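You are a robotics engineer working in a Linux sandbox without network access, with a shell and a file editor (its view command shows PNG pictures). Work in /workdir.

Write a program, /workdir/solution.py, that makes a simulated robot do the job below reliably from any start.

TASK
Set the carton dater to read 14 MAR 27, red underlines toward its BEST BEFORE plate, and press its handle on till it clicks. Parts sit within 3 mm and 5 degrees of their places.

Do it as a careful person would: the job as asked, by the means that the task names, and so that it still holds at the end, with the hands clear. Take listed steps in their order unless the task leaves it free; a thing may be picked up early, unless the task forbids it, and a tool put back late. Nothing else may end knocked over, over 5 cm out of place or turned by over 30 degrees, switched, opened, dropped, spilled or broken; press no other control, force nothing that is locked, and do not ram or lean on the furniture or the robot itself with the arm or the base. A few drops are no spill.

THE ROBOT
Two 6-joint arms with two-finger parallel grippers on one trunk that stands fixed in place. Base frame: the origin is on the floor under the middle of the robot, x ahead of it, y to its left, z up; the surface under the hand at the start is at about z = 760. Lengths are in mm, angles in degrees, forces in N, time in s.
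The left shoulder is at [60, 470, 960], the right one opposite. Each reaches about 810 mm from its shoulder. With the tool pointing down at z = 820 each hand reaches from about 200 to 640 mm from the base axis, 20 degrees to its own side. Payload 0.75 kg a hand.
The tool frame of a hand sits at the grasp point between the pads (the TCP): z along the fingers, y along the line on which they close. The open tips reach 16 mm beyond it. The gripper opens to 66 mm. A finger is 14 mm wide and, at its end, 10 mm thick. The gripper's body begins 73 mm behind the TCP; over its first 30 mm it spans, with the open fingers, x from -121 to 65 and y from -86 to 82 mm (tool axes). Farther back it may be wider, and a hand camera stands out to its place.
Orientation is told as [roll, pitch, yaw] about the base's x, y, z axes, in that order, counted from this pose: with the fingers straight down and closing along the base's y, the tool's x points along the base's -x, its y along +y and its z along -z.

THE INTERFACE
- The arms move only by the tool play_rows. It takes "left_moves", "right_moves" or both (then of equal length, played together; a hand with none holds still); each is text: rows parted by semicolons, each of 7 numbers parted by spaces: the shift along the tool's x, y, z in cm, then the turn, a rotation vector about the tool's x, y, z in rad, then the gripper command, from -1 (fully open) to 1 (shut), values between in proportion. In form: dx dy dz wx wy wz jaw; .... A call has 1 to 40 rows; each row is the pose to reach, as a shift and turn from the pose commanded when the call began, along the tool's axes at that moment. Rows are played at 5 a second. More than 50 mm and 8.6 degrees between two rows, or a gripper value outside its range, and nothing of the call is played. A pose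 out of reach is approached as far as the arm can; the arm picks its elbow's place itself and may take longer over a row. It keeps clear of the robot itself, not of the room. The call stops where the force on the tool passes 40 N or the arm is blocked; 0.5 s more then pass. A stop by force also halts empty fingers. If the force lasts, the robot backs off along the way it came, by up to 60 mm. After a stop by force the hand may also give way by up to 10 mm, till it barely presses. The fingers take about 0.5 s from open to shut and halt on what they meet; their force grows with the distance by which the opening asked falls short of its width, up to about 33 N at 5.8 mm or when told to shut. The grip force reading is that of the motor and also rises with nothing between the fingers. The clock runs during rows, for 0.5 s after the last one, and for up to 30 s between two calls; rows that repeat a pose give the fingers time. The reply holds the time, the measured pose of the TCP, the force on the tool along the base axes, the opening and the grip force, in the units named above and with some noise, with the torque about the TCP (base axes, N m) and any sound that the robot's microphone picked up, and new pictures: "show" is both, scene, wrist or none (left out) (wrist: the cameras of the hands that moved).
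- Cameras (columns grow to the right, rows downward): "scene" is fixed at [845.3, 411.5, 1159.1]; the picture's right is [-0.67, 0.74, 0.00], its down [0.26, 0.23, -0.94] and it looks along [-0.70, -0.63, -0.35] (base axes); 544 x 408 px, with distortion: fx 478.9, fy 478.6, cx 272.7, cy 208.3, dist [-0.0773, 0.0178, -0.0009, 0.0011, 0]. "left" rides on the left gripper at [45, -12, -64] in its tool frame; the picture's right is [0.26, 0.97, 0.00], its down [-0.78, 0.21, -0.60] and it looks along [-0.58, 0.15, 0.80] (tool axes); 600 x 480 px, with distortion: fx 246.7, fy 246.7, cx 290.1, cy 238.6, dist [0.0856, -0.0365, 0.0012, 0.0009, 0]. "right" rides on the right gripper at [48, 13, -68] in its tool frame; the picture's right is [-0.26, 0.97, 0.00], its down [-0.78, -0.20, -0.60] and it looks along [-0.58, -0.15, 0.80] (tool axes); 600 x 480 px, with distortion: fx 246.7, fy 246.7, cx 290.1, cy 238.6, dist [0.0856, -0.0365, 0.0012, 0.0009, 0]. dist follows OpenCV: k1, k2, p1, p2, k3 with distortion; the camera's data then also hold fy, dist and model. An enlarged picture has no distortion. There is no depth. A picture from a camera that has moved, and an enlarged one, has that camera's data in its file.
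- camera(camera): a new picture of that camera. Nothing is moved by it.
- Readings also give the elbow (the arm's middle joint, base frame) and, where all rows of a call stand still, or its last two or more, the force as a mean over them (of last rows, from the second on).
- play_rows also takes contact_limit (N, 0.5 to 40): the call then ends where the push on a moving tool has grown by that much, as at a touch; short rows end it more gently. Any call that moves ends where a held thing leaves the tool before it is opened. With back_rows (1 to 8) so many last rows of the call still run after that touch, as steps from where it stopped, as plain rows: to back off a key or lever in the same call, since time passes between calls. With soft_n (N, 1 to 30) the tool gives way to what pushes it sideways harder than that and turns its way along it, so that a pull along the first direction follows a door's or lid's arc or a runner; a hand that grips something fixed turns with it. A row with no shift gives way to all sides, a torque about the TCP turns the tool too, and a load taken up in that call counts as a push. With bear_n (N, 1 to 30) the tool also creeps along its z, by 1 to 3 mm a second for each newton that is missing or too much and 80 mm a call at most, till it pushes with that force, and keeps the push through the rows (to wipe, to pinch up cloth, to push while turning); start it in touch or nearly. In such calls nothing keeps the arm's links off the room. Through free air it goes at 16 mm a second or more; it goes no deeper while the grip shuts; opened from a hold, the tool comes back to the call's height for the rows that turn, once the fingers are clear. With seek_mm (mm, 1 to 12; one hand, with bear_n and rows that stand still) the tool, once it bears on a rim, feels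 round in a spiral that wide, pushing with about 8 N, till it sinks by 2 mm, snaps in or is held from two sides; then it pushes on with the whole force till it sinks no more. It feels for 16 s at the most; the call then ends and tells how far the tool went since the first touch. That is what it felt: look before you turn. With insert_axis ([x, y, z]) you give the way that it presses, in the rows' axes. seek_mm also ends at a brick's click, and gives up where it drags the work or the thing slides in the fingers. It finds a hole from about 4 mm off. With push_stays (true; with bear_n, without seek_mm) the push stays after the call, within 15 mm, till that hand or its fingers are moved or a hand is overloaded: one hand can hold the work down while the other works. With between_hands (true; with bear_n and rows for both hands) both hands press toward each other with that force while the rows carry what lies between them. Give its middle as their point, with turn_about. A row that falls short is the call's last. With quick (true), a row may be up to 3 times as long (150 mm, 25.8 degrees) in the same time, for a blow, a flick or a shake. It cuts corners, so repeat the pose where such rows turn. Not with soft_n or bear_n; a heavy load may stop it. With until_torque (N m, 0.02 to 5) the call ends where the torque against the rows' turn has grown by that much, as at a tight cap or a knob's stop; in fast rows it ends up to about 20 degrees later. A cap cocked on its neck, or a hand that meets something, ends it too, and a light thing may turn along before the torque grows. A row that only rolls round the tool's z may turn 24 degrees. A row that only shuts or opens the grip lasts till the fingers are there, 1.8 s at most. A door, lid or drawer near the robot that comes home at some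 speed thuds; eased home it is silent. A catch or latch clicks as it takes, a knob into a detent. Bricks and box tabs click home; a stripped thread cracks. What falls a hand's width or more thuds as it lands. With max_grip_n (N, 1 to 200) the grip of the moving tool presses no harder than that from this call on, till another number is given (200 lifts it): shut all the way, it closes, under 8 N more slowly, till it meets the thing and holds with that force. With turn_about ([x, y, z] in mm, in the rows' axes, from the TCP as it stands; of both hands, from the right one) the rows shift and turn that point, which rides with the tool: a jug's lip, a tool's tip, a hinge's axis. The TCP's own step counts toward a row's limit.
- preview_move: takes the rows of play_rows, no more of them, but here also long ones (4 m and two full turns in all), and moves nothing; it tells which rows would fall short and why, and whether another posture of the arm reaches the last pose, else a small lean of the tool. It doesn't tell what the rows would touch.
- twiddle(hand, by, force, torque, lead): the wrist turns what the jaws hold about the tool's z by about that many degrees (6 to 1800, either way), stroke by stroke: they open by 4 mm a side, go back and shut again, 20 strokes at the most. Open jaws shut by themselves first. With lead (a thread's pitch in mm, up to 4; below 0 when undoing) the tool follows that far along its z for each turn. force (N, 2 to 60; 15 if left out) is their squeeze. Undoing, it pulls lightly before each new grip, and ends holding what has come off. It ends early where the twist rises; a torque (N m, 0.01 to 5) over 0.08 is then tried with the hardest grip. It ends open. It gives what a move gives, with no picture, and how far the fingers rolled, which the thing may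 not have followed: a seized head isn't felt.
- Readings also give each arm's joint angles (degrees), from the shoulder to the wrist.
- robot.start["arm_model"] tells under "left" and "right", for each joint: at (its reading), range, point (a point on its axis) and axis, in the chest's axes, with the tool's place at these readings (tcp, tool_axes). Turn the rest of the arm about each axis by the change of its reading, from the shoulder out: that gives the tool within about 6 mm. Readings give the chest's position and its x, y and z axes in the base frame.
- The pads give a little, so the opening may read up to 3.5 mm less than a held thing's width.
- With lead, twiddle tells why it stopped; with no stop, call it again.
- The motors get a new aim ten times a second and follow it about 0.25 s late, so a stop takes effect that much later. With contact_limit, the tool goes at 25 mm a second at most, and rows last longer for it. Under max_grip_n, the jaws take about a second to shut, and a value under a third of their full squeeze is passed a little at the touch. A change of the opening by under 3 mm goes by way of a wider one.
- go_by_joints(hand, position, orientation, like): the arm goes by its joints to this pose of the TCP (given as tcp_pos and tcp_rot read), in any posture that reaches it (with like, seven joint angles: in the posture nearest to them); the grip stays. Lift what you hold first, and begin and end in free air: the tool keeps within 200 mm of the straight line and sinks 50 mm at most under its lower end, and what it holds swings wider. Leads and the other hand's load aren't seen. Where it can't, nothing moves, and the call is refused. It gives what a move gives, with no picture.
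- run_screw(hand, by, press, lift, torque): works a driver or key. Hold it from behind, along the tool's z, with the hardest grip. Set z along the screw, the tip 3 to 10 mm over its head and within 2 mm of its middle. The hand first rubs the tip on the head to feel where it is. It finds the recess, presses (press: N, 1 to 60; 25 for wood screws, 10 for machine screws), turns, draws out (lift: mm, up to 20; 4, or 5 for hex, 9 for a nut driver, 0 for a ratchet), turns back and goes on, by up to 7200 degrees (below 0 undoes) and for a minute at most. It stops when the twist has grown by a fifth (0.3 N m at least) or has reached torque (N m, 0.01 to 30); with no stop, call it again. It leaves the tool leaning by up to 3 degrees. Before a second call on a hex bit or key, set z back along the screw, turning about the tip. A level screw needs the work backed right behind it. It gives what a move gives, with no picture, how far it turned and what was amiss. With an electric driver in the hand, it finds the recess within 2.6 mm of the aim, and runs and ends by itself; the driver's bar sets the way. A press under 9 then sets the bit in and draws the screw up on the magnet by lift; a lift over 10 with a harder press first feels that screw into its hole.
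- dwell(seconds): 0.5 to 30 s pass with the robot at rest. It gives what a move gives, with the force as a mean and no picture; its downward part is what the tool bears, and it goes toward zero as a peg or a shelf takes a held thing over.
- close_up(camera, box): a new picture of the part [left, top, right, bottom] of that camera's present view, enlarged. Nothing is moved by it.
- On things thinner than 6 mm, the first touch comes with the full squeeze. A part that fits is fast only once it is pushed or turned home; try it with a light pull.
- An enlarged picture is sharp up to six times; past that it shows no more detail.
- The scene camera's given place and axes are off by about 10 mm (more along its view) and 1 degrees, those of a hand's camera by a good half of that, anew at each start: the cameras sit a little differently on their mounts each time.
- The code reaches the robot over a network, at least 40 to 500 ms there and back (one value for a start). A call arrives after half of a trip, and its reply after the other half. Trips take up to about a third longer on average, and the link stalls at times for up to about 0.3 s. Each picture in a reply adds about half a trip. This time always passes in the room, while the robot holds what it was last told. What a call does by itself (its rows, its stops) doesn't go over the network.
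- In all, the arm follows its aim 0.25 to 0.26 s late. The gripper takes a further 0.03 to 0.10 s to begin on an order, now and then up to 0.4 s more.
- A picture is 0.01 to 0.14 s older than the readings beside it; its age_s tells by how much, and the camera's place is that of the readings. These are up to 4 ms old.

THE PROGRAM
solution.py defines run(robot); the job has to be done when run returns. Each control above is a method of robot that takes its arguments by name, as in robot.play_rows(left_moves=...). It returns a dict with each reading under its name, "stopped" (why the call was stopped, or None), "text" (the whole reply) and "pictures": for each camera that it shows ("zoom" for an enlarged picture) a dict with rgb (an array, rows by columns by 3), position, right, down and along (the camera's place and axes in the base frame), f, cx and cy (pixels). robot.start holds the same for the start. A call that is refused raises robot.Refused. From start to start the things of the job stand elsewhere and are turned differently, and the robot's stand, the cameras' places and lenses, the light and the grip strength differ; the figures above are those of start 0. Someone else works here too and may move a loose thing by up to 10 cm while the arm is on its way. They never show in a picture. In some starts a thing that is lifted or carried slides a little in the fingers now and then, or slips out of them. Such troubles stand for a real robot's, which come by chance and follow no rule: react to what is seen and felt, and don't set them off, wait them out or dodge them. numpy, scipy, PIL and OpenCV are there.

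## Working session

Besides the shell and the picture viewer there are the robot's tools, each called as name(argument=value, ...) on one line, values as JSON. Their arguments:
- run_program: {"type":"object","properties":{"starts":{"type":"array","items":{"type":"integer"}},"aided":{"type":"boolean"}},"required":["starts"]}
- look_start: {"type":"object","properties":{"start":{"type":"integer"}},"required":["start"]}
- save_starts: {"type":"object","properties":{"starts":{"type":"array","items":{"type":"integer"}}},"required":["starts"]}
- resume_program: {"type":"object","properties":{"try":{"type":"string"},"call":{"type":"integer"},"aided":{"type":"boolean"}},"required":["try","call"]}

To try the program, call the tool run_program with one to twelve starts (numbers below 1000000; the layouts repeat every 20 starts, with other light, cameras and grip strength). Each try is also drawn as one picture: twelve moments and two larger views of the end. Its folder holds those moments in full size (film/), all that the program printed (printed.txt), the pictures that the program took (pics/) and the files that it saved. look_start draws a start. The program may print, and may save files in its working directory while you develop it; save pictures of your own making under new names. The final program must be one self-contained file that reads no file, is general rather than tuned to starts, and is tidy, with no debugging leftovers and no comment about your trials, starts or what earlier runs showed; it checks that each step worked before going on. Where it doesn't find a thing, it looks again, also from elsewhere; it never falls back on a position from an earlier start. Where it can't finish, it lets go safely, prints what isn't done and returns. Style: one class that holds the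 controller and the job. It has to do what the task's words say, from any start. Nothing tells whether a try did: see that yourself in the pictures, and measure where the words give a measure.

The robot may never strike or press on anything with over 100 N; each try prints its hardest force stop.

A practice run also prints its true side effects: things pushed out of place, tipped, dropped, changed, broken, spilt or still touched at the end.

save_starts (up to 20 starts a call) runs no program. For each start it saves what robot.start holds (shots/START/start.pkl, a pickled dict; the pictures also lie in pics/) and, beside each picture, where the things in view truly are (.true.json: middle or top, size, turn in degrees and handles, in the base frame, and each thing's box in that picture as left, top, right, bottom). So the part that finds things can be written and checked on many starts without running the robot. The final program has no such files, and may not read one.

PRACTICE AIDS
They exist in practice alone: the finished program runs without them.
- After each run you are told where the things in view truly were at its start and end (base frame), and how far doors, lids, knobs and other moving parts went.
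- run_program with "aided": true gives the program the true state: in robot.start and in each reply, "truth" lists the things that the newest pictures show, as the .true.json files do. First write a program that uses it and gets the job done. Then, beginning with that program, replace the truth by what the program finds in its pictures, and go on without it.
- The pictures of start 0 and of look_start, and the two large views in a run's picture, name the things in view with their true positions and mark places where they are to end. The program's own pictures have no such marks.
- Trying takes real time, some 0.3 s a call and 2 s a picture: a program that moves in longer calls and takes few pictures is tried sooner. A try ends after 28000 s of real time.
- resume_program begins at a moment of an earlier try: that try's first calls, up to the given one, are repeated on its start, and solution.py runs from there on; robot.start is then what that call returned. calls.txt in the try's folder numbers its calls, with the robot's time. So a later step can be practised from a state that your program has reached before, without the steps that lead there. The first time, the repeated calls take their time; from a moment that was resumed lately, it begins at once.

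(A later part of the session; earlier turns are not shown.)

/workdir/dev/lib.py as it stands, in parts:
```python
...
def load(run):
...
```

```bash
cd /workdir/src; cat b_shapes.py; cat c_vision.py
```

```text
# ------------------------------------------------------------------------------------- parts
# A part's origin is the middle of its top. Its edges are rows of twelve numbers: a point, the
# edge's direction, the way out across it, and a mix of colours that grows along that way (zeros
# where the background is unknown).

TABLE = 760.0
DATE = ("1", "4", "MAR", "2", "7")
POCKETS = [np.array([x, 6.0, 0.0]) for x in (-44, -22, 0, 22, 44)]
HEAD, SHANK, PEG = 14.5, 16.2, 10.0
BRIGHTER, LESS_RED, ANY = (0.33, 0.34, 0.33), (-0.4, 0.7, 0.3), (0, 0, 0)
GLYPHS = {  # outlines in tenths of a mm; holes run the other way round
    "1": "-12,100 -52,73 -52,49 -12,73 -12,-39 -53,-39 -53,-62 59,-62 59,-39 21,-39 21,100",
    "2": "-34,95 -50,80 -58,56 -26,54 -23,65 -8,77 3,77 17,70 20,50 8,31 -31,-3 -50,-23 -60,-40 -60,-62 "
         "56,-62 56,-37 -22,-37 -14,-25 32,13 45,29 54,57 48,82 33,95 14,102 -12,101",
    "3": "-6,102 -27,98 -43,89 -54,75 -60,57 -28,55 -23,68 -8,77 5,77 16,70 21,58 19,46 4,34 -19,33 -19,8 "
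         "5,8 18,2 24,-8 22,-27 11,-36 -5,-38 -22,-31 -29,-15 -62,-18 -56,-37 -42,-53 -22,-62 5,-64 "
         "36,-56 55,-34 56,-6 46,10 19,22 35,27 52,48 53,64 48,81 36,93 18,100",
    "4": "11,70 11,-6 -38,-6 | 42,100 6,100 -64,-6 -64,-29 11,-29 11,-62 42,-62 42,-29 65,-29 65,-6 42,-6",
    "7": "55,100 -58,100 -58,74 25,74 -5,30 -21,-2 -31,-34 -34,-62 0,-62 3,-32 12,-1 26,29 55,75",
    "9": "-6,77 6,76 15,70 23,49 18,28 -1,18 -18,23 -26,43 -22,66 | -7,102 -35,94 -50,80 -58,57 -58,32 "
         "-46,9 -22,-5 6,-2 24,11 20,-21 12,-34 0,-39 -16,-36 -26,-23 -56,-27 -49,-45 -22,-63 0,-64 "
         "27,-56 46,-35 56,0 57,35 50,69 41,85 19,99",
    "MAR": "3,32 11,9 -5,9 | 46,31 66,31 70,27 70,21 65,17 46,17 | -29,39 -42,39 -54,1 -66,39 -80,39 "
           "-80,-11 -71,-11 -71,26 -58,-11 -51,-11 -38,26 -38,-11 -29,-11 | -3,39 -21,-11 -11,-11 -7,2 "
           "13,2 18,-11 28,-11 9,39 | 36,39 36,-11 46,-11 46,9 59,9 71,-11 82,-11 69,10 76,14 80,21 "
           "80,29 77,35 67,39",
    "MAY": "9,32 17,9 1,9 | -25,40 -39,40 -52,1 -65,40 -79,40 -79,-13 -70,-13 -70,26 -56,-13 -48,-13 "
           "-34,26 -34,-13 -25,-13 | 16,40 3,40 -17,-13 -6,-13 -1,1 20,1 25,-13 35,-13 | 83,40 72,40 "
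           "58,17 45,40 34,40 53,9 53,-13 63,-13 63,9",
}
LETTERS = {
    "B": "0,0 49,0 63,5 71,13 73,22 68,37 56,44 64,50 68,61 66,72 59,80 45,84 0,84 | 17,52 17,71 41,71 48,68 "
         "51,61 49,55 44,52 | 17,14 17,37 45,37 52,34 55,26 53,18 46,14",
    "E": "0,0 67,0 67,14 17,14 17,35 61,35 61,49 17,49 17,71 64,71 64,84 0,84",
    "F": "0,0 17,0 17,30 60,30 60,44 17,44 17,71 61,71 61,84 0,84",
    "O": "42,-2 64,4 78,17 84,42 78,67 64,80 42,86 20,80 6,67 0,42 6,17 20,4 | 42,12 27,17 19,28 17,42 19,57 "
         "27,68 42,73 56,68 64,57 66,42 64,28 56,17",
    "R": "0,0 17,0 17,32 37,32 56,0 75,0 54,35 67,44 71,59 66,76 47,84 0,84 | 17,46 17,71 45,71 54,64 54,53 46,46",
    "T": "26,0 44,0 44,71 70,71 70,84 0,84 0,71 26,71",
}
LETTERING = zip("BETBEFORE", (-42.06, -33.39, -18.02, -6.68, 1.97, 9.97, 17.0, 26.68, 35.35))


def rectangle(left, right, front, back):
    return np.array([(left, front), (right, front), (right, back), (left, back)], float)


def outlines(text, scale=0.0993):
    return [np.array([corner.split(",") for corner in outline.split()], float) * scale for outline in text.split("|")]


def edge(start, end, out, colours, step):
    start, end = np.array(start, float), np.array(end, float)
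    count = max(1, int(size(end - start) / step))
    along = (np.arange(count)[:, None] + 1) / (count + 1)
    return np.c_[start + along * (end - start), np.tile(np.r_[unit(end - start), out, colours], (count, 1))]


def outline_edges(corners, colours, step, height=0.0):
    """The edges of a flat figure whose corners run anticlockwise."""
    corners = np.c_[corners, np.full(len(corners), height)]
    return np.vstack([edge(a, b, unit(np.cross(b - a, (0, 0, 1))), colours, step)
                      for a, b in zip(corners, np.roll(corners, -1, axis=0))])


def box(low, high, radius=0.0, colours=None):
    """A box with rounded edges; its outline is fitted only if colours are given."""
    return SimpleNamespace(low=np.array(low, float), high=np.array(high, float), radius=radius,
                           colours=colours)


def shape(marks, boxes, step, details=()):
    marks = np.vstack([np.zeros((0, 12)), *marks])
    return SimpleNamespace(marks=marks, fine_marks=np.vstack([marks, *details]), boxes=boxes, step=step,
                           height=-min(part.low[2] for part in boxes))


UNDERLINE = rectangle(-7.15, 7.15, -10.21, -8.66)
BLOCK_BOXES = [box((-10.06, -13.1, -13.55), (10.06, 13.1, 0), 1.4, ANY),
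               box((-8.18, -10.12, -28.85), (8.18, 10.12, -10), 1.5, ANY),
               box((-7, -9, -HEAD - SHANK), (7, 9, -29))]
SHAPES = {name: shape([outline_edges(UNDERLINE, LESS_RED, 0.6)]
                      + [outline_edges(corners, BRIGHTER, 0.6) for corners in outlines(GLYPHS[name])],
                      BLOCK_BOXES, 1.0) for name in GLYPHS}
SHAPES["frame"] = shape(
    [outline_edges(rectangle(-50, 50, -28, -13.05), LESS_RED, 1.5, 0.2)]
    + [outline_edges(rectangle(-8.77, 8.77, -10.8, 10.8) + pocket[:2], BRIGHTER, 1.5) for pocket in POCKETS],
    [box((-80, -30, -18), (80, 30, 0)), box((-72, 2, 0), (-64, 10, PEG)), box((64, 2, 0), (72, 10, PEG))], 1.5,
    [outline_edges(corners + (x, -24.75), -np.array(LESS_RED), 1.3, 0.2)
     for letter, x in LETTERING for corners in outlines(LETTERS[letter], 0.1003)])
SHAPES["case"] = shape([], [box((-88, -58, -14), (88, 58, 0), 0.5, BRIGHTER)], 3.0)
SHAPES["handle"] = shape([], [
    box((-60, -9.85, -19.2), (60, 9.85, 0), 4.5, (-1, 1, 0)),
    box((-53.7, -4.8, -47), (-44.4, 4.8, -19), 0.5, BRIGHTER), box((44.4, -4.8, -47), (53.7, 4.8, -19), 0.5, BRIGHTER),
    box((-78, -14, -52.1), (78, 14, -46.8), 0.3, (1, -0.5, 0)),
    box((-78, -18, -67.1), (-58.2, 18, -52.5), 0.5, BRIGHTER), box((58.2, -18, -67.1), (78, 18, -52.5), 0.5, BRIGHTER),
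], 1.5)


def silhouette(part, eye, step):
    """The outline of a box as it is seen from the eye."""
    low, high = part.low + part.radius, part.high - part.radius
    edges = [np.zeros((0, 12))]
    for axis in range(3):
        across = np.eye(3)[[(axis + 1) % 3, (axis + 2) % 3]]
        for signs in itertools.product((-1, 1), repeat=2):
            faces = across * np.array(signs)[:, None]
            start = np.where(faces.sum(0) > 0, high, low)
            facing = faces @ (eye - start) > part.radius
            if facing[0] != facing[1]:
                out = unit(np.cross(np.eye(3)[axis], eye - start))
                out *= np.sign(out @ faces.sum(0))
                start = start + part.radius * out
                edges.append(edge(start, start + (high - low) * np.eye(3)[axis], out, part.colours, step))
    return np.vstack(edges)


def behind(part, eye, points, margin):
    """Which points a box, grown by the margin, hides from the eye."""
    rays = points - eye + 1e-9
    near, far = (part.low - margin - eye) / rays, (part.high + margin - eye) / rays
    entry, leave = np.minimum(near, far).max(1), np.maximum(near, far).min(1)
    return (entry < leave) & (entry < 1) & (leave > 0)


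def visible_edges(form, where, view, others=(), fine=True):
    """The edges of a part that neither it nor one of the others, (shape, pose), hides."""
    eye = apply(inv(where), view.pose[:3, 3])
    groups = [(None, form.fine_marks if fine else form.marks)]
    groups += [(part, silhouette(part, eye, form.step)) for part in form.boxes if part.colours is not None]
    edges = np.vstack([rows[~np.any([behind(part, eye, rows[:, :3], -0.1 if owner is None else 0.3)
                                     & (part is not owner) for part in form.boxes], axis=0)]
                       for owner, rows in groups])
    for other, other_pose in others:
        for part in other.boxes:
            edges = edges[~behind(part, apply(inv(other_pose), view.pose[:3, 3]),
                                  apply(inv(other_pose) @ where, edges[:, :3]), 0.6)]
    return edges


def finger_lines(width, length):
    """For each finger, the four corners of its outline in the frame of the tips."""
    for side in (1, -1):
        far = np.array([-4.98, side * (width - 0.26) / 2, 0])
        near = far + (9.96, side * 1.46, 0)
        yield side, np.array([far + length * np.array([-0.32, side * 0.08, -1]), far, near,
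                              near + length * np.array([0.22, side * 0.40, -1])])


def finger_edges(width):
    edges = []
    for side, (far_root, far, near, near_root) in finger_lines(width, 20):
        edges += [edge(far, far + (9.96, 0, 0), (0, -side, 1), BRIGHTER, 0.8),
                  edge(far, far_root, (0, -side, 0), BRIGHTER, 1.4),
                  edge(near, near_root, (1, 0, 1), BRIGHTER, 1.4)]
    return np.vstack(edges)


# ------------------------------------------------------------------------------------ vision
# A view has an image, a focal length, a centre, a pose, and a mask of what the fingers hide.


def pixels(view, points):
    """Where points, given in the camera's frame, fall in the picture."""
    return points[..., :2] / np.maximum(points[..., 2:], 1.0) * view.focal + view.centre


def project(view, points):
    return pixels(view, apply(inv(view.pose), points))


def on_plane(view, spots, height):
    """The points at this height that these pixels show."""
    rays = np.c_[(spots - view.centre) / view.focal, np.ones(len(spots))] @ view.pose[:3, :3].T
    return view.pose[:3, 3] + rays * (height - view.pose[2, 3]) / np.minimum(rays[:, 2:], -0.05)


def sample(image, spots, outside=0.0):
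    spots = np.clip(spots, -1e4, 1e4).astype(np.float32)
    return cv2.remap(image, spots[..., 0], spots[..., 1], cv2.INTER_LINEAR, borderValue=(outside,) * 3)


def blind(view, spots):
    return sample(view.mask, spots[None], 1.0)[0] > 0


def finger_mask(view, tips, width):
    mask = np.zeros(view.image.shape[:2], np.float32)
    for side, corners in finger_lines(width - 1.5, 60):
        corners = np.r_[corners + (0, 0, 1.0), [(-40, side * 80, -60)]]
        cv2.fillConvexPoly(mask, cv2.convexHull(project(view, apply(tips, corners)).astype(np.int32)), 1.0)
    mask[:3] = mask[-3:] = mask[:, :3] = mask[:, -3:] = 1.0
    return mask


def edge_normals(view, seen, edges):
    """The edges' pixels, and in the picture their directions and their ways out."""
    spots = pixels(view, apply(seen, edges[:, :3]))
    along = unit(pixels(view, apply(seen, edges[:, :3] + 0.1 * edges[:, 3:6])) - spots)
    out = pixels(view, apply(seen, edges[:, :3] + 0.1 * edges[:, 6:9])) - spots
    normals = along[:, ::-1] * (-1, 1)
    return spots, along, normals * np.sign((out * normals).sum(1))[:, None]


def strength(change, colours):
    return np.where(colours.any(-1), (change * colours).sum(-1), 0.6 * size(change))


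def best_offsets(view, where, edges, grid, blur):
    """The part's pose after each offset of the grid, those first whose edges fit the picture best."""
    seen = inv(view.pose) @ where
    edges = edges[::1 + len(edges) // 160]
    sigma = max(0.8, blur * view.focal / max(seen[2, 3], 30.0))
    smooth = cv2.GaussianBlur(view.image, (0, 0), sigma)
    normals = edge_normals(view, seen, edges)[2]
    moved = seen @ grid
    spots = pixels(view, edges[:, :3] @ moved[:, :3, :3].transpose(0, 2, 1) + moved[:, None, :3, 3])
    change = sum(sample(cv2.Sobel(smooth, cv2.CV_32F, 1 - axis, axis) * (1 - view.mask[..., None]), spots)
                 * normals[:, axis, None] for axis in (0, 1))
    scores = np.clip(strength(change * sigma / 8, edges[:, 9:]), -6, 12).mean(1)
    return where @ grid[np.argsort(-scores)[:20]]


def seek_edges(view, seen, edges, reach):
    """Looks across each edge, up to reach pixels, for the step of colour that it stands for."""
    spots, along, normals = edge_normals(view, seen, edges)
    steps = np.arange(-np.ceil(reach) - 2, np.ceil(reach) + 2.01, 0.5)
    line = spots[:, None] + steps[:, None] * normals[:, None]
    profile = sum(sample(view.image, line + shift * along[:, None]) for shift in (-1, 0, 1)) / 3
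    slope = strength((profile[:, 4:] + profile[:, 3:-1] - profile[:, 1:-3] - profile[:, :-4]) / 3,
                     edges[:, None, 9:])
    before, here, after, steps = slope[:, :-2], slope[:, 1:-1], slope[:, 2:], steps[3:-3]
    peaks = (here >= before) & (here > after) & (here > 3.0)
    merit = peaks * np.sqrt(abs(here)) * np.exp(-0.5 * (steps / reach) ** 2)
    best = (np.arange(len(edges)), merit.argmax(1))
    shift = steps[best[1]] + 0.25 * (before - after)[best] / np.minimum((before - 2 * here + after)[best], -1e-6)
    found = merit.max(1) > 0
    return normals, (spots * normals).sum(1) + shift * found, found, ~blind(view, spots)


def fit_edges(view, where, edges, reaches, spread, prior=None):
    """Fits a part's pose to the picture, looking for its edges less far (in mm) in each round.

    spread tells how far, along and about the part's axes, the pose is expected to lie from the prior.
    """
    seen = inv(view.pose) @ where
    prior = seen if prior is None else inv(view.pose) @ prior
    scale = view.focal / max(np.median(apply(seen, edges[:, :3])[:, 2]), 30.0) if len(edges) else 1.0
    if len(edges) < 12 or seen[2, 3] < 20:
        return SimpleNamespace(pose=where, score=0.0, count=0, edges=edges, good=np.zeros(len(edges), bool))
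    stiffness, noise = np.diag(1 / np.square(spread)), max(0.4, 0.1 * scale)
    for reach in reaches:
        reach = max(2.0, reach * scale)
        normals, targets, found, clear = seek_edges(view, seen, edges, reach)
        for round_ in range(4):
            points = apply(seen, edges[:, :3])
            misses = targets - (pixels(view, points) * normals).sum(1)
            pull = (np.c_[normals, -(normals * points[:, :2]).sum(1) / points[:, 2]]
                    * view.focal / points[:, 2:]) @ seen[:3, :3]
            slopes = np.c_[pull, np.radians(np.cross(edges[:, :3], pull))]
            tolerance = max(1.5 * noise, 0.7 * reach / (1 + round_))
            weights = (found & clear) / (1 + (misses / tolerance) ** 2) ** 2 / (8 * noise**2)
            step = np.linalg.solve(slopes.T @ (slopes * weights[:, None]) + stiffness,
                                   slopes.T @ (weights * misses) - stiffness @ twist(inv(prior) @ seen))
            seen = seen @ pose(step[:3], step[3:])
    good = found & clear & (abs(misses) < 2.5 * noise)
    return SimpleNamespace(pose=view.pose @ seen, score=good.sum() / max(clear.sum(), 30), count=good.sum(),
                           edges=edges, good=good)


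def blobs(view, mask, height, gap):
    """The pose, length and width of each patch of the mask, taken to lie at this height."""
    mask = cv2.morphologyEx((mask & (view.mask == 0)).astype(np.uint8), cv2.MORPH_CLOSE, np.ones((gap, gap)))
    for contour in cv2.findContours(mask, cv2.RETR_EXTERNAL, cv2.CHAIN_APPROX_NONE)[0]:
        if len(contour) >= 10:
            points = on_plane(view, contour[:, 0].astype(float), height)
            (x, y), (length, width), yaw = cv2.minAreaRect(points[:, :2].astype(np.float32))
            if 150 < x < 660 and abs(y) < 640:
                yield flat(x, y, height, yaw + 90 * (length < width)), max(length, width), min(length, width)


def find_large(view, name, tilt, others=()):
    """Finds the frame by its red plate, the handle by its red grip or the case by its brown."""
    form = SHAPES[name]
    height = TABLE + form.height
    red, green, blue = cv2.GaussianBlur(view.image, (0, 0), 0.8).transpose(2, 0, 1) + 8
    if name == "case":
        brown = (red > 1.15 * green) & (red < 2.1 * green) & (green < 1.5 * blue) & (green < 135)
        guesses = [where for where, length, width in blobs(view, brown, height, 7)
                   if 130 < length < 230 and 85 < width < 155]
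        grid = offsets((28, 4), (28, 4), (24, 12), (9, 3))
    else:
        guesses = [where for where, length, width in blobs(view, (red > 1.5 * green) & (red > 1.5 * blue), height, 5)
                   if 55 < length < 150 and 8 < width < 45]
        grid = offsets((30, 2.5), (10, 2.5), (24, 12), (4, 2))
    if name == "frame":
        guesses = [where @ flat(0, 0, 0, yaw) @ pose((0, 21, 0)) for where in guesses for yaw in (0, 180)]
    fits = []
    for guess in guesses:
        for start in best_offsets(view, guess, visible_edges(form, guess, view, others, False), grid, 1.8)[:9:3]:
            fit = SimpleNamespace(pose=start)
            for fine, reaches in ((False, (6, 4, 2.5, 1.5)), (True, (1.0, 0.8, 0.6))):
                fit = fit_edges(view, fit.pose, visible_edges(form, fit.pose, view, others, fine), reaches,
                                (30, 30, 20, tilt, tilt, 10), start)
            if fit.score > 0.6 and fit.count > 0.55 * len(fit.edges):
                fits.append(fit)
    return max(fits, key=lambda fit: fit.count, default=None)


TOP_GRID = np.stack(np.meshgrid(np.arange(-12, 12.1, 0.5), np.arange(-15, 15.1, 0.5)), -1)


def top_pattern(name):
    """How a block's top looks in green light, two pixels to the mm."""
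    canvas = np.ones((8 * 49, 8 * 37), np.float32)
    for figure in (outlines(GLYPHS[name]), [UNDERLINE]):
        cv2.fillPoly(canvas, [np.round((corners + (9, 12)) * 16 + 3.5).astype(np.int32) for corners in figure], 0.0)
    return cv2.resize(canvas, (37, 49), interpolation=cv2.INTER_AREA)


PATTERNS = {name: top_pattern(name) for name in GLYPHS}


def read_top(view, where):
    """For each glyph, how well a block's top near this pose matches it, and the pose that matches."""
    points = apply(where, np.dstack([TOP_GRID, np.zeros(TOP_GRID.shape[:2])]))
    grain = max(apply(inv(view.pose), where[:3, 3])[2], 30.0) / view.focal
    patch = sample(cv2.GaussianBlur(view.image[..., 1], (0, 0), max(0.3, 0.2 / grain)), project(view, points))
    readings = []
    for name, pattern in PATTERNS.items():
        match = cv2.matchTemplate(patch, cv2.GaussianBlur(pattern, (0, 0), max(0.5, 1.6 * grain)),
                                  cv2.TM_CCOEFF_NORMED)
        _, score, _, (column, row) = cv2.minMaxLoc(match)
        readings.append(SimpleNamespace(name=name, score=score, pose=where @ pose((column / 2 - 3, row / 2 - 3, 0))))
    return sorted(readings, key=lambda reading: -reading.score)


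def find_blocks(view):
    """Finds the blocks that stand upright by their red underlines, and reads their glyphs."""
    height = TABLE + 36
    span = int(4.5 * view.focal / (view.pose[2, 3] - height)) * 2 + 1
    redness = cv2.GaussianBlur(view.image[..., 0] - view.image[..., 1], (0, 0), 0.6)
    ridges = cv2.morphologyEx(redness, cv2.MORPH_TOPHAT, cv2.getStructuringElement(cv2.MORPH_ELLIPSE, (span, span)))
    found = []
    for level in (25, 45, 70):
        for where, length, width in blobs(view, ridges > level, height, 1):
            if 9 < length < 19 and width < 4.5 and all(size(apply(inv(block.pose) @ where, (0, 9.5, 0))[:2]) > 22
                                                       or block.score < 0.85 for block in found):
                guesses = [where @ flat(0, 0, 0, yaw + turn) @ pose((0, 9.5, 0))
                           for yaw in (0, 180) for turn in (-5, 0, 5)]
                found.append(max((read_top(view, guess)[0] for guess in guesses), key=lambda block: block.score))
    blocks = []
    for block in sorted(found, key=lambda block: -block.score):
        if block.score > 0.8 and all(size(block.pose[:2, 3] - other.pose[:2, 3]) > 14 for other in blocks):
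            blocks.append(block)
    return blocks
```

```bash
cd /workdir; ls runs | tail; cat src/t_fric.py; cat dev/t19.py; ls runs/010_start0; cat dev/sh.py; cat dev/lib.py
```

```text
005_start2
006_start2
006_start4
007_start4
008_start0
008_start1
009_start1
010_start0
011_start0
011_start1


import pickle
def run(robot):
    d = Dater(robot); log = []
    for R in d.arms[::-1]:
        d.anchor(R, d.solve(R, raised(d.resting(R), 40)))
    R = d.arms[1]
    def go(tag, cmds):
        d.play(R, cmds); log.append((tag, d.reply['clock'], np.array(cmds), d.joints(R)))
    d.travel(R, flat(430, -130, 880, 60) @ DOWN)
    c0 = R.command.copy()
    for j, amp in enumerate((.6, 2.4, 1.2, .8, .8, .8)):
        for k in list(range(1, 9)) + list(range(7, -9, -1)) + list(range(-7, 1)):
            go(('sweep', j), [c0 + np.eye(6)[j] * amp * k / 8])
    # creep
    go(('big',), [c0 + 3]); go(('big',), [c0] * 3)
    for k in range(5): go(('creep',), [c0] * 10)
    # decaying swing from either side
    for side in (1, -1, 1, -1):
        for n in (6, 10):
            go(('big',), [c0 + 3 * side] * 2)
            go(('swing', side, n), [c0 + 1.7 * FRICTION * (1 - k / n) * (-1) ** (k + 1) * side for k in range(n) for _ in range(1 + (n == 6))] + [c0])
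    pickle.dump(log, open('fric.pkl', 'wb'))
from lib import *
import sys
D=load(sys.argv[1])
txt=open(D.dir+'/printed.txt').read()
import re
lines=txt.replace('\n  ',' \n  ').split('\n')
on=0
for i,l in enumerate(lines):
    if '>> lower' in l and ' 80' in l:
        j=i-1
        while 'track' not in lines[j]: j-=1
        k=i+1
        while '->' not in lines[k]: k+=1
        print('\n'.join(x[:150] for x in lines[j+1:k+1]));print()
calls.txt
dbg.pkl
film
film.png
pics
printed.txt
solution.py
from lib import *
import sys
D=load(sys.argv[1]);ns=[int(a) for a in sys.argv[2:]]
L=[]
for n in ns:
    v=getview(D,n);v.image=(v.image.clip(0,255)/255)**.8*255
    im=draw(v,[f for m,_,f in D.fits if m==n],1,False);cv2.putText(im,str(n),(5,22),0,.8,(0,255,255),2);L.append(im)
c=min(3,len(L)) if len(L)<=9 else 4
sheet(L,'a.png',c,600 if c<4 else 480,480 if c<4 else 384)
import os,pickle,json,glob,time
exec(''.join(open('/workdir/src/'+f).read() for f in('a_geo.py','b_shapes.py','c_vision.py')))
from sheet import sheet
np.set_printoptions(precision=2,suppress=True,linewidth=200)
def mkview(p,rd=None,h=None,shift=(0,0,0)):
    im=p['rgb'];K=np.array([[p['f'],0,p['cx']],[0,p.get('fy',p['f']),p['cy']],[0,0,1.]]);edge_=None
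    if 'dist' in p:
        m=cv2.initUndistortRectifyMap(K,np.array(p['dist']),None,K,im.shape[1::-1],cv2.CV_32FC1)
        edge_=cv2.erode(cv2.remap(np.ones(im.shape[:2],np.uint8),*m,0),np.ones((7,7)))==0;im=cv2.remap(im,*m,cv2.INTER_CUBIC)
    U,_,V=np.linalg.svd(np.c_[p['right'],p['down'],p['along']]);T=pose(p['position']);T[:3,:3]=U@V
    v=SimpleNamespace(image=im.astype(np.float32),focal=p['f'],centre=np.array([p['cx'],p['cy']]),pose=T,mask=np.zeros(im.shape[:2],np.float32))
    if rd is not None: v.mask=finger_mask(v,read_pose(rd,h)@pose(shift)@TIPS,rd[h+'_grip_width'])
    if edge_ is not None: v.mask[edge_]=1
    return v
def draw(v,fits,k=1,mask=True):
    im=v.image.clip(0,255).astype(np.uint8)[...,::-1].copy()
    if mask: im[...,0][v.mask>0]=120
    im=cv2.resize(im,None,fx=k,fy=k,interpolation=cv2.INTER_CUBIC)
    for f in fits:
        if f is None: continue
        if hasattr(f,'edges'):
            for u,g in zip(project(v,apply(f.pose,f.edges[:,:3])),f.good):
                if abs(u).max()<5000: cv2.circle(im,tuple(np.round(((u+.5)*k-.5)*16).astype(int)),12,(0,255,0) if g else (255,0,255),-1,cv2.LINE_AA,4)
        else:
            u=project(v,apply(f.pose,np.c_[rectangle(-10,10,-13,13),np.zeros(4)]))*k
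            cv2.polylines(im,[u.astype(np.int32)],True,(0,255,0));cv2.putText(im,'%s %.2f'%(f.name,f.score),tuple(u[0].astype(int)),0,.45,(255,255,0),1)
    return im
def load(run):
    d=glob.glob(f'/workdir/runs/{run}*')[0];D=SimpleNamespace(**pickle.load(open(d+'/dbg.pkl','rb')));D.dir=d
    files=sorted(glob.glob(d+'/pics/*zoom.json'));meta=[json.load(open(f)) for f in files];D.V={};k=0;last=None
    for w in D.views:
        if w['n'] not in D.V:
            while not(abs(meta[k]['f']-w['focal'])<.06 and abs(meta[k]['cx']-w['centre'][0])<.06 and abs(meta[k]['cy']-w['centre'][1])<.06):k+=1
            w['file']=files[k][:-4]+'png';k+=1
        else: w['file']=D.V[w['n']]['file']
        D.V[w['n']]=w
    return D
def getview(D,n):
    w=D.V[n];v=SimpleNamespace(**w);v.image=(cv2.imread(w['file'])[...,::-1]*w['balance']).astype(np.float32);v.mask=finger_mask(v,v.tips,v.width);return v
def show(D,ns,out='a.png',cols=3,k=1,fits=True,mask=False):
    L=[]
    for n in ns:
        im=draw(getview(D,n),[f for m,_,f in D.fits if m==n] if fits else [],k,mask);cv2.putText(im,str(n),(5,22),0,.8,(0,255,255),2);L.append(im)
    sheet(L,out,cols,int(600*k),int(480*k))
```

```bash
cd /workdir; cat > dev/t30.py <<'E'
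import pickle,numpy as np
np.set_printoptions(precision=2,suppress=True,linewidth=200)
for r in ('011_start0','011_start1'):
    L=pickle.load(open(f'/workdir/runs/{r}/fric.pkl','rb'))
    c0=L[31][2][-1]
    print(r,c0)
    for j in range(6):
        S=[l for l in L if l[0]==('sweep',j)]
        print(j,'cmd',np.array([l[2][-1][j]-c0[j] for l in S]))
        print(j,'got',np.array([l[3][j]-c0[j] for l in S]))
    for l in L:
        if l[0][0]!='sweep': print(l[0],l[3]-c0)
E
python dev/t30.py
```

```text
011_start0 [ 42.71  32.3   71.17   0.    74.55 -17.29]
0 cmd [ 0.08  0.15  0.23  0.3   0.38  0.45  0.52  0.6   0.52  0.45  0.38  0.3   0.23  0.15  0.08  0.   -0.08 -0.15 -0.23 -0.3  -0.38 -0.45 -0.52 -0.6  -0.52 -0.45 -0.38 -0.3  -0.23 -0.15 -0.08  0.  ]
0 got [-0.05  0.01  0.03  0.11  0.21  0.26  0.29  0.37  0.42  0.43  0.43  0.42  0.42  0.35  0.33  0.23  0.17  0.1   0.06  0.   -0.06 -0.17 -0.21 -0.28 -0.3  -0.3  -0.3  -0.3  -0.3  -0.22 -0.2  -0.15]
1 cmd [ 0.3  0.6  0.9  1.2  1.5  1.8  2.1  2.4  2.1  1.8  1.5  1.2  0.9  0.6  0.3  0.  -0.3 -0.6 -0.9 -1.2 -1.5 -1.8 -2.1 -2.4 -2.1 -1.8 -1.5 -1.2 -0.9 -0.6 -0.3  0. ]
1 got [1.36 1.36 1.39 1.47 1.92 2.18 2.37 2.64 2.7  2.67 2.67 2.62 2.62 2.61 2.57 2.53 2.54 2.21 1.8  1.74 0.99 0.91 0.75 0.3  0.22 0.18 0.13 0.16 0.12 0.13 0.2  0.23]
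2 cmd [ 0.15  0.3   0.45  0.6   0.75  0.9   1.05  1.2   1.05  0.9   0.75  0.6   0.45  0.3   0.15  0.   -0.15 -0.3  -0.45 -0.6  -0.75 -0.9  -1.05 -1.2  -1.05 -0.9  -0.75 -0.6  -0.45 -0.3  -0.15  0.  ]
2 got [ 0.41  0.42  0.4   0.45  0.77  1.04  1.13  1.29  1.4   1.39  1.35  1.38  1.33  0.91  0.94  0.82  0.43  0.31  0.31  0.02 -0.27 -0.28 -0.41 -0.44 -0.49 -0.64 -0.58 -0.44 -0.42 -0.34 -0.23 -0.1 ]
3 cmd [ 0.1  0.2  0.3  0.4  0.5  0.6  0.7  0.8  0.7  0.6  0.5  0.4  0.3  0.2  0.1  0.  -0.1 -0.2 -0.3 -0.4 -0.5 -0.6 -0.7 -0.8 -0.7 -0.6 -0.5 -0.4 -0.3 -0.2 -0.1  0. ]
3 got [-0.2   0.23  0.3   0.27  0.27  0.24  0.66  0.66  0.66  0.67  0.67  0.34  0.34  0.34  0.34 -0.02 -0.02 -0.02 -0.02 -0.02 -0.35 -0.48 -0.48 -0.48 -0.48 -0.48 -0.48 -0.48 -0.38 -0.41 -0.08 -0.08]
4 cmd [ 0.1  0.2  0.3  0.4  0.5  0.6  0.7  0.8  0.7  0.6  0.5  0.4  0.3  0.2  0.1  0.  -0.1 -0.2 -0.3 -0.4 -0.5 -0.6 -0.7 -0.8 -0.7 -0.6 -0.5 -0.4 -0.3 -0.2 -0.1  0. ]
4 got [ 0.08  0.07  0.22  0.21  0.17  0.12  0.93  0.83  0.89  0.93  0.95  0.95  0.85  0.18  0.15  0.09  0.12  0.13  0.13  0.02 -0.62 -0.67 -0.56 -0.58 -0.58 -0.59 -0.61 -0.37 -0.34 -0.34 -0.36 -0.1 ]
5 cmd [ 0.1  0.2  0.3  0.4  0.5  0.6  0.7  0.8  0.7  0.6  0.5  0.4  0.3  0.2  0.1  0.  -0.1 -0.2 -0.3 -0.4 -0.5 -0.6 -0.7 -0.8 -0.7 -0.6 -0.5 -0.4 -0.3 -0.2 -0.1  0. ]
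5 got [ 0.03  0.04 -0.02 -0.02  0.45  0.44  0.44  0.84  0.84  0.82  0.52  0.53  0.53  0.13  0.13  0.13  0.13 -0.17 -0.14 -0.14 -0.15 -0.14 -0.54 -0.54 -0.54 -0.55 -0.55 -0.55 -0.25 -0.25 -0.25 -0.25]
('big',) [2.99 3.5  2.56 2.73 2.76 3.05]
('big',) [0.19 2.55 0.93 0.11 0.21 0.27]
('creep',) [0.17 2.41 0.86 0.1  0.1  0.25]
('creep',) [0.13 2.39 0.66 0.06 0.1  0.22]
('creep',) [0.13 2.26 0.59 0.02 0.08 0.23]
('creep',) [0.08 2.16 0.56 0.09 0.02 0.26]
('creep',) [ 0.1   2.09  0.55  0.02 -0.03  0.29]
('big',) [2.88 3.33 2.87 2.87 2.86 2.93]
('swing', 1, 6) [-0.03  1.87 -0.1   0.    0.22  0.07]
('big',) [2.82 3.14 3.09 2.62 2.56 3.  ]
('swing', 1, 10) [0.02 1.58 0.56 0.04 0.06 0.21]
('big',) [-2.77 -0.18 -2.17 -2.97 -2.83 -2.65]
('swing', -1, 6) [-0.01  1.75 -0.03  0.09 -0.02 -0.03]
('big',) [-2.86 -0.1  -2.37 -2.74 -2.65 -3.02]
('swing', -1, 10) [-0.1   1.44 -0.11  0.12 -0.05 -0.13]
('big',) [2.93 3.38 2.9  2.82 2.65 3.16]
('swing', 1, 6) [ 0.03  1.57  0.43  0.   -0.03 -0.07]
('big',) [2.84 3.63 2.25 2.77 3.16 3.02]
('swing', 1, 10) [ 0.06  1.82  0.28 -0.03  0.29 -0.14]
('big',) [-2.84 -0.12 -2.56 -2.8  -2.65 -2.68]
('swing', -1, 6) [ 0.01  1.52  0.43  0.03 -0.06  0.1 ]
('big',) [-2.95 -0.12 -2.21 -2.67 -2.74 -2.83]
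('swing', -1, 10) [-0.03  1.34 -0.03 -0.08 -0.09  0.1 ]
011_start1 [ 42.71  32.3   71.17   0.    74.55 -17.29]
0 cmd [ 0.08  0.15  0.23  0.3   0.38  0.45  0.52  0.6   0.52  0.45  0.38  0.3   0.23  0.15  0.08  0.   -0.08 -0.15 -0.23 -0.3  -0.38 -0.45 -0.52 -0.6  -0.52 -0.45 -0.38 -0.3  -0.23 -0.15 -0.08  0.  ]
0 got [ 0.09  0.09  0.1   0.23  0.26  0.39  0.39  0.42  0.42  0.46  0.45  0.44  0.45  0.37  0.3   0.23  0.13  0.02 -0.07 -0.18 -0.3  -0.31 -0.39 -0.4  -0.41 -0.41 -0.41 -0.4  -0.31 -0.2  -0.19 -0.08]
1 cmd [ 0.3  0.6  0.9  1.2  1.5  1.8  2.1  2.4  2.1  1.8  1.5  1.2  0.9  0.6  0.3  0.  -0.3 -0.6 -0.9 -1.2 -1.5 -1.8 -2.1 -2.4 -2.1 -1.8 -1.5 -1.2 -0.9 -0.6 -0.3  0. ]
1 got [1.29 1.27 1.31 1.37 1.8  1.97 2.41 2.74 2.78 2.77 2.79 2.86 2.83 2.77 2.73 2.76 2.38 2.08 1.76 1.52 1.26 0.89 0.71 0.33 0.25 0.25 0.23 0.23 0.2  0.2  0.22 0.25]
2 cmd [ 0.15  0.3   0.45  0.6   0.75  0.9   1.05  1.2   1.05  0.9   0.75  0.6   0.45  0.3   0.15  0.   -0.15 -0.3  -0.45 -0.6  -0.75 -0.9  -1.05 -1.2  -1.05 -0.9  -0.75 -0.6  -0.45 -0.3  -0.15  0.  ]
2 got [ 0.24  0.56  0.77  0.73  1.06  1.09  1.29  1.55  1.64  1.46  1.27  1.29  0.96  0.55  0.52  0.51  0.53  0.44  0.27 -0.11 -0.27 -0.58 -0.65 -0.98 -0.95 -0.9  -0.73 -0.46 -0.45 -0.25 -0.04  0.12]
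3 cmd [ 0.1  0.2  0.3  0.4  0.5  0.6  0.7  0.8  0.7  0.6  0.5  0.4  0.3  0.2  0.1  0.  -0.1 -0.2 -0.3 -0.4 -0.5 -0.6 -0.7 -0.8 -0.7 -0.6 -0.5 -0.4 -0.3 -0.2 -0.1  0. ]
3 got [ 0.04  0.04  0.37  0.37  0.33  0.33  0.33  0.76  0.76  0.73  0.73  0.73  0.24  0.24  0.24  0.24  0.24 -0.11 -0.25 -0.25 -0.25 -0.28 -0.64 -0.77 -0.77 -0.77 -0.67 -0.41 -0.41 -0.41 -0.41 -0.41]
4 cmd [ 0.1  0.2  0.3  0.4  0.5  0.6  0.7  0.8  0.7  0.6  0.5  0.4  0.3  0.2  0.1  0.  -0.1 -0.2 -0.3 -0.4 -0.5 -0.6 -0.7 -0.8 -0.7 -0.6 -0.5 -0.4 -0.3 -0.2 -0.1  0. ]
4 got [ 0.26  0.29  0.31  0.33  0.36  0.47  0.38  0.4   0.33  0.46  0.62  0.66  0.69  0.72  0.61 -0.01 -0.06 -0.1  -0.1  -0.1  -0.17 -0.74 -0.8  -0.84 -0.73 -0.76 -0.79 -0.38 -0.34 -0.34 -0.37 -0.39]
5 cmd [ 0.1  0.2  0.3  0.4  0.5  0.6  0.7  0.8  0.7  0.6  0.5  0.4  0.3  0.2  0.1  0.  -0.1 -0.2 -0.3 -0.4 -0.5 -0.6 -0.7 -0.8 -0.7 -0.6 -0.5 -0.4 -0.3 -0.2 -0.1  0. ]
5 got [ 0.16  0.15  0.16  0.5   0.5   0.5   0.5   0.88  0.88  0.88  0.58  0.58  0.58  0.64  0.64  0.34  0.35  0.35  0.05  0.04  0.06 -0.24 -0.24 -0.24 -0.24 -0.24 -0.24 -0.24 -0.24 -0.26  0.03  0.03]
('big',) [2.98 3.49 2.35 2.83 3.   3.03]
('big',) [0.17 2.69 0.19 0.12 0.09 0.04]
('creep',) [ 0.21  2.57  0.23 -0.05  0.    0.13]
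('creep',) [ 0.2   2.47  0.29 -0.02 -0.05  0.11]
('creep',) [ 0.22  2.4   0.25 -0.08 -0.07  0.14]
('creep',) [ 0.21  2.37  0.15 -0.08  0.07  0.14]
('creep',) [ 0.2   2.3   0.16 -0.05  0.03  0.12]
('big',) [2.81 3.26 3.14 2.91 2.47 2.82]
('swing', 1, 6) [-0.05  1.42  0.18  0.06  0.19  0.13]
('big',) [3.03 3.5  2.93 2.81 2.5  3.07]
('swing', 1, 10) [-0.05  1.54  0.31  0.    0.13  0.05]
('big',) [-2.86 -0.43 -2.2  -2.85 -2.59 -2.59]
('swing', -1, 6) [-0.    1.63  0.65  0.06 -0.49  0.18]
('big',) [-3.09 -0.13 -2.34 -2.86 -2.68 -2.82]
('swing', -1, 10) [-0.09  1.14  0.15 -0.05 -0.16 -0.28]
('big',) [2.69 3.38 2.84 2.97 2.78 2.7 ]
('swing', 1, 6) [-0.12  1.56  0.16  0.03  0.17 -0.13]
('big',) [2.68 3.28 2.95 2.98 2.77 2.79]
('swing', 1, 10) [ 0.06  1.66 -0.22 -0.14  0.29  0.09]
('big',) [-2.95 -0.43 -2.03 -2.87 -2.91 -2.85]
('swing', -1, 6) [ 0.09  1.46  0.28  0.06  0.05 -0.12]
('big',) [-2.81 -0.4  -2.48 -2.9  -2.4  -2.93]
('swing', -1, 10) [ 0.07  1.2  -0.14 -0.11  0.26  0.1 ]
```

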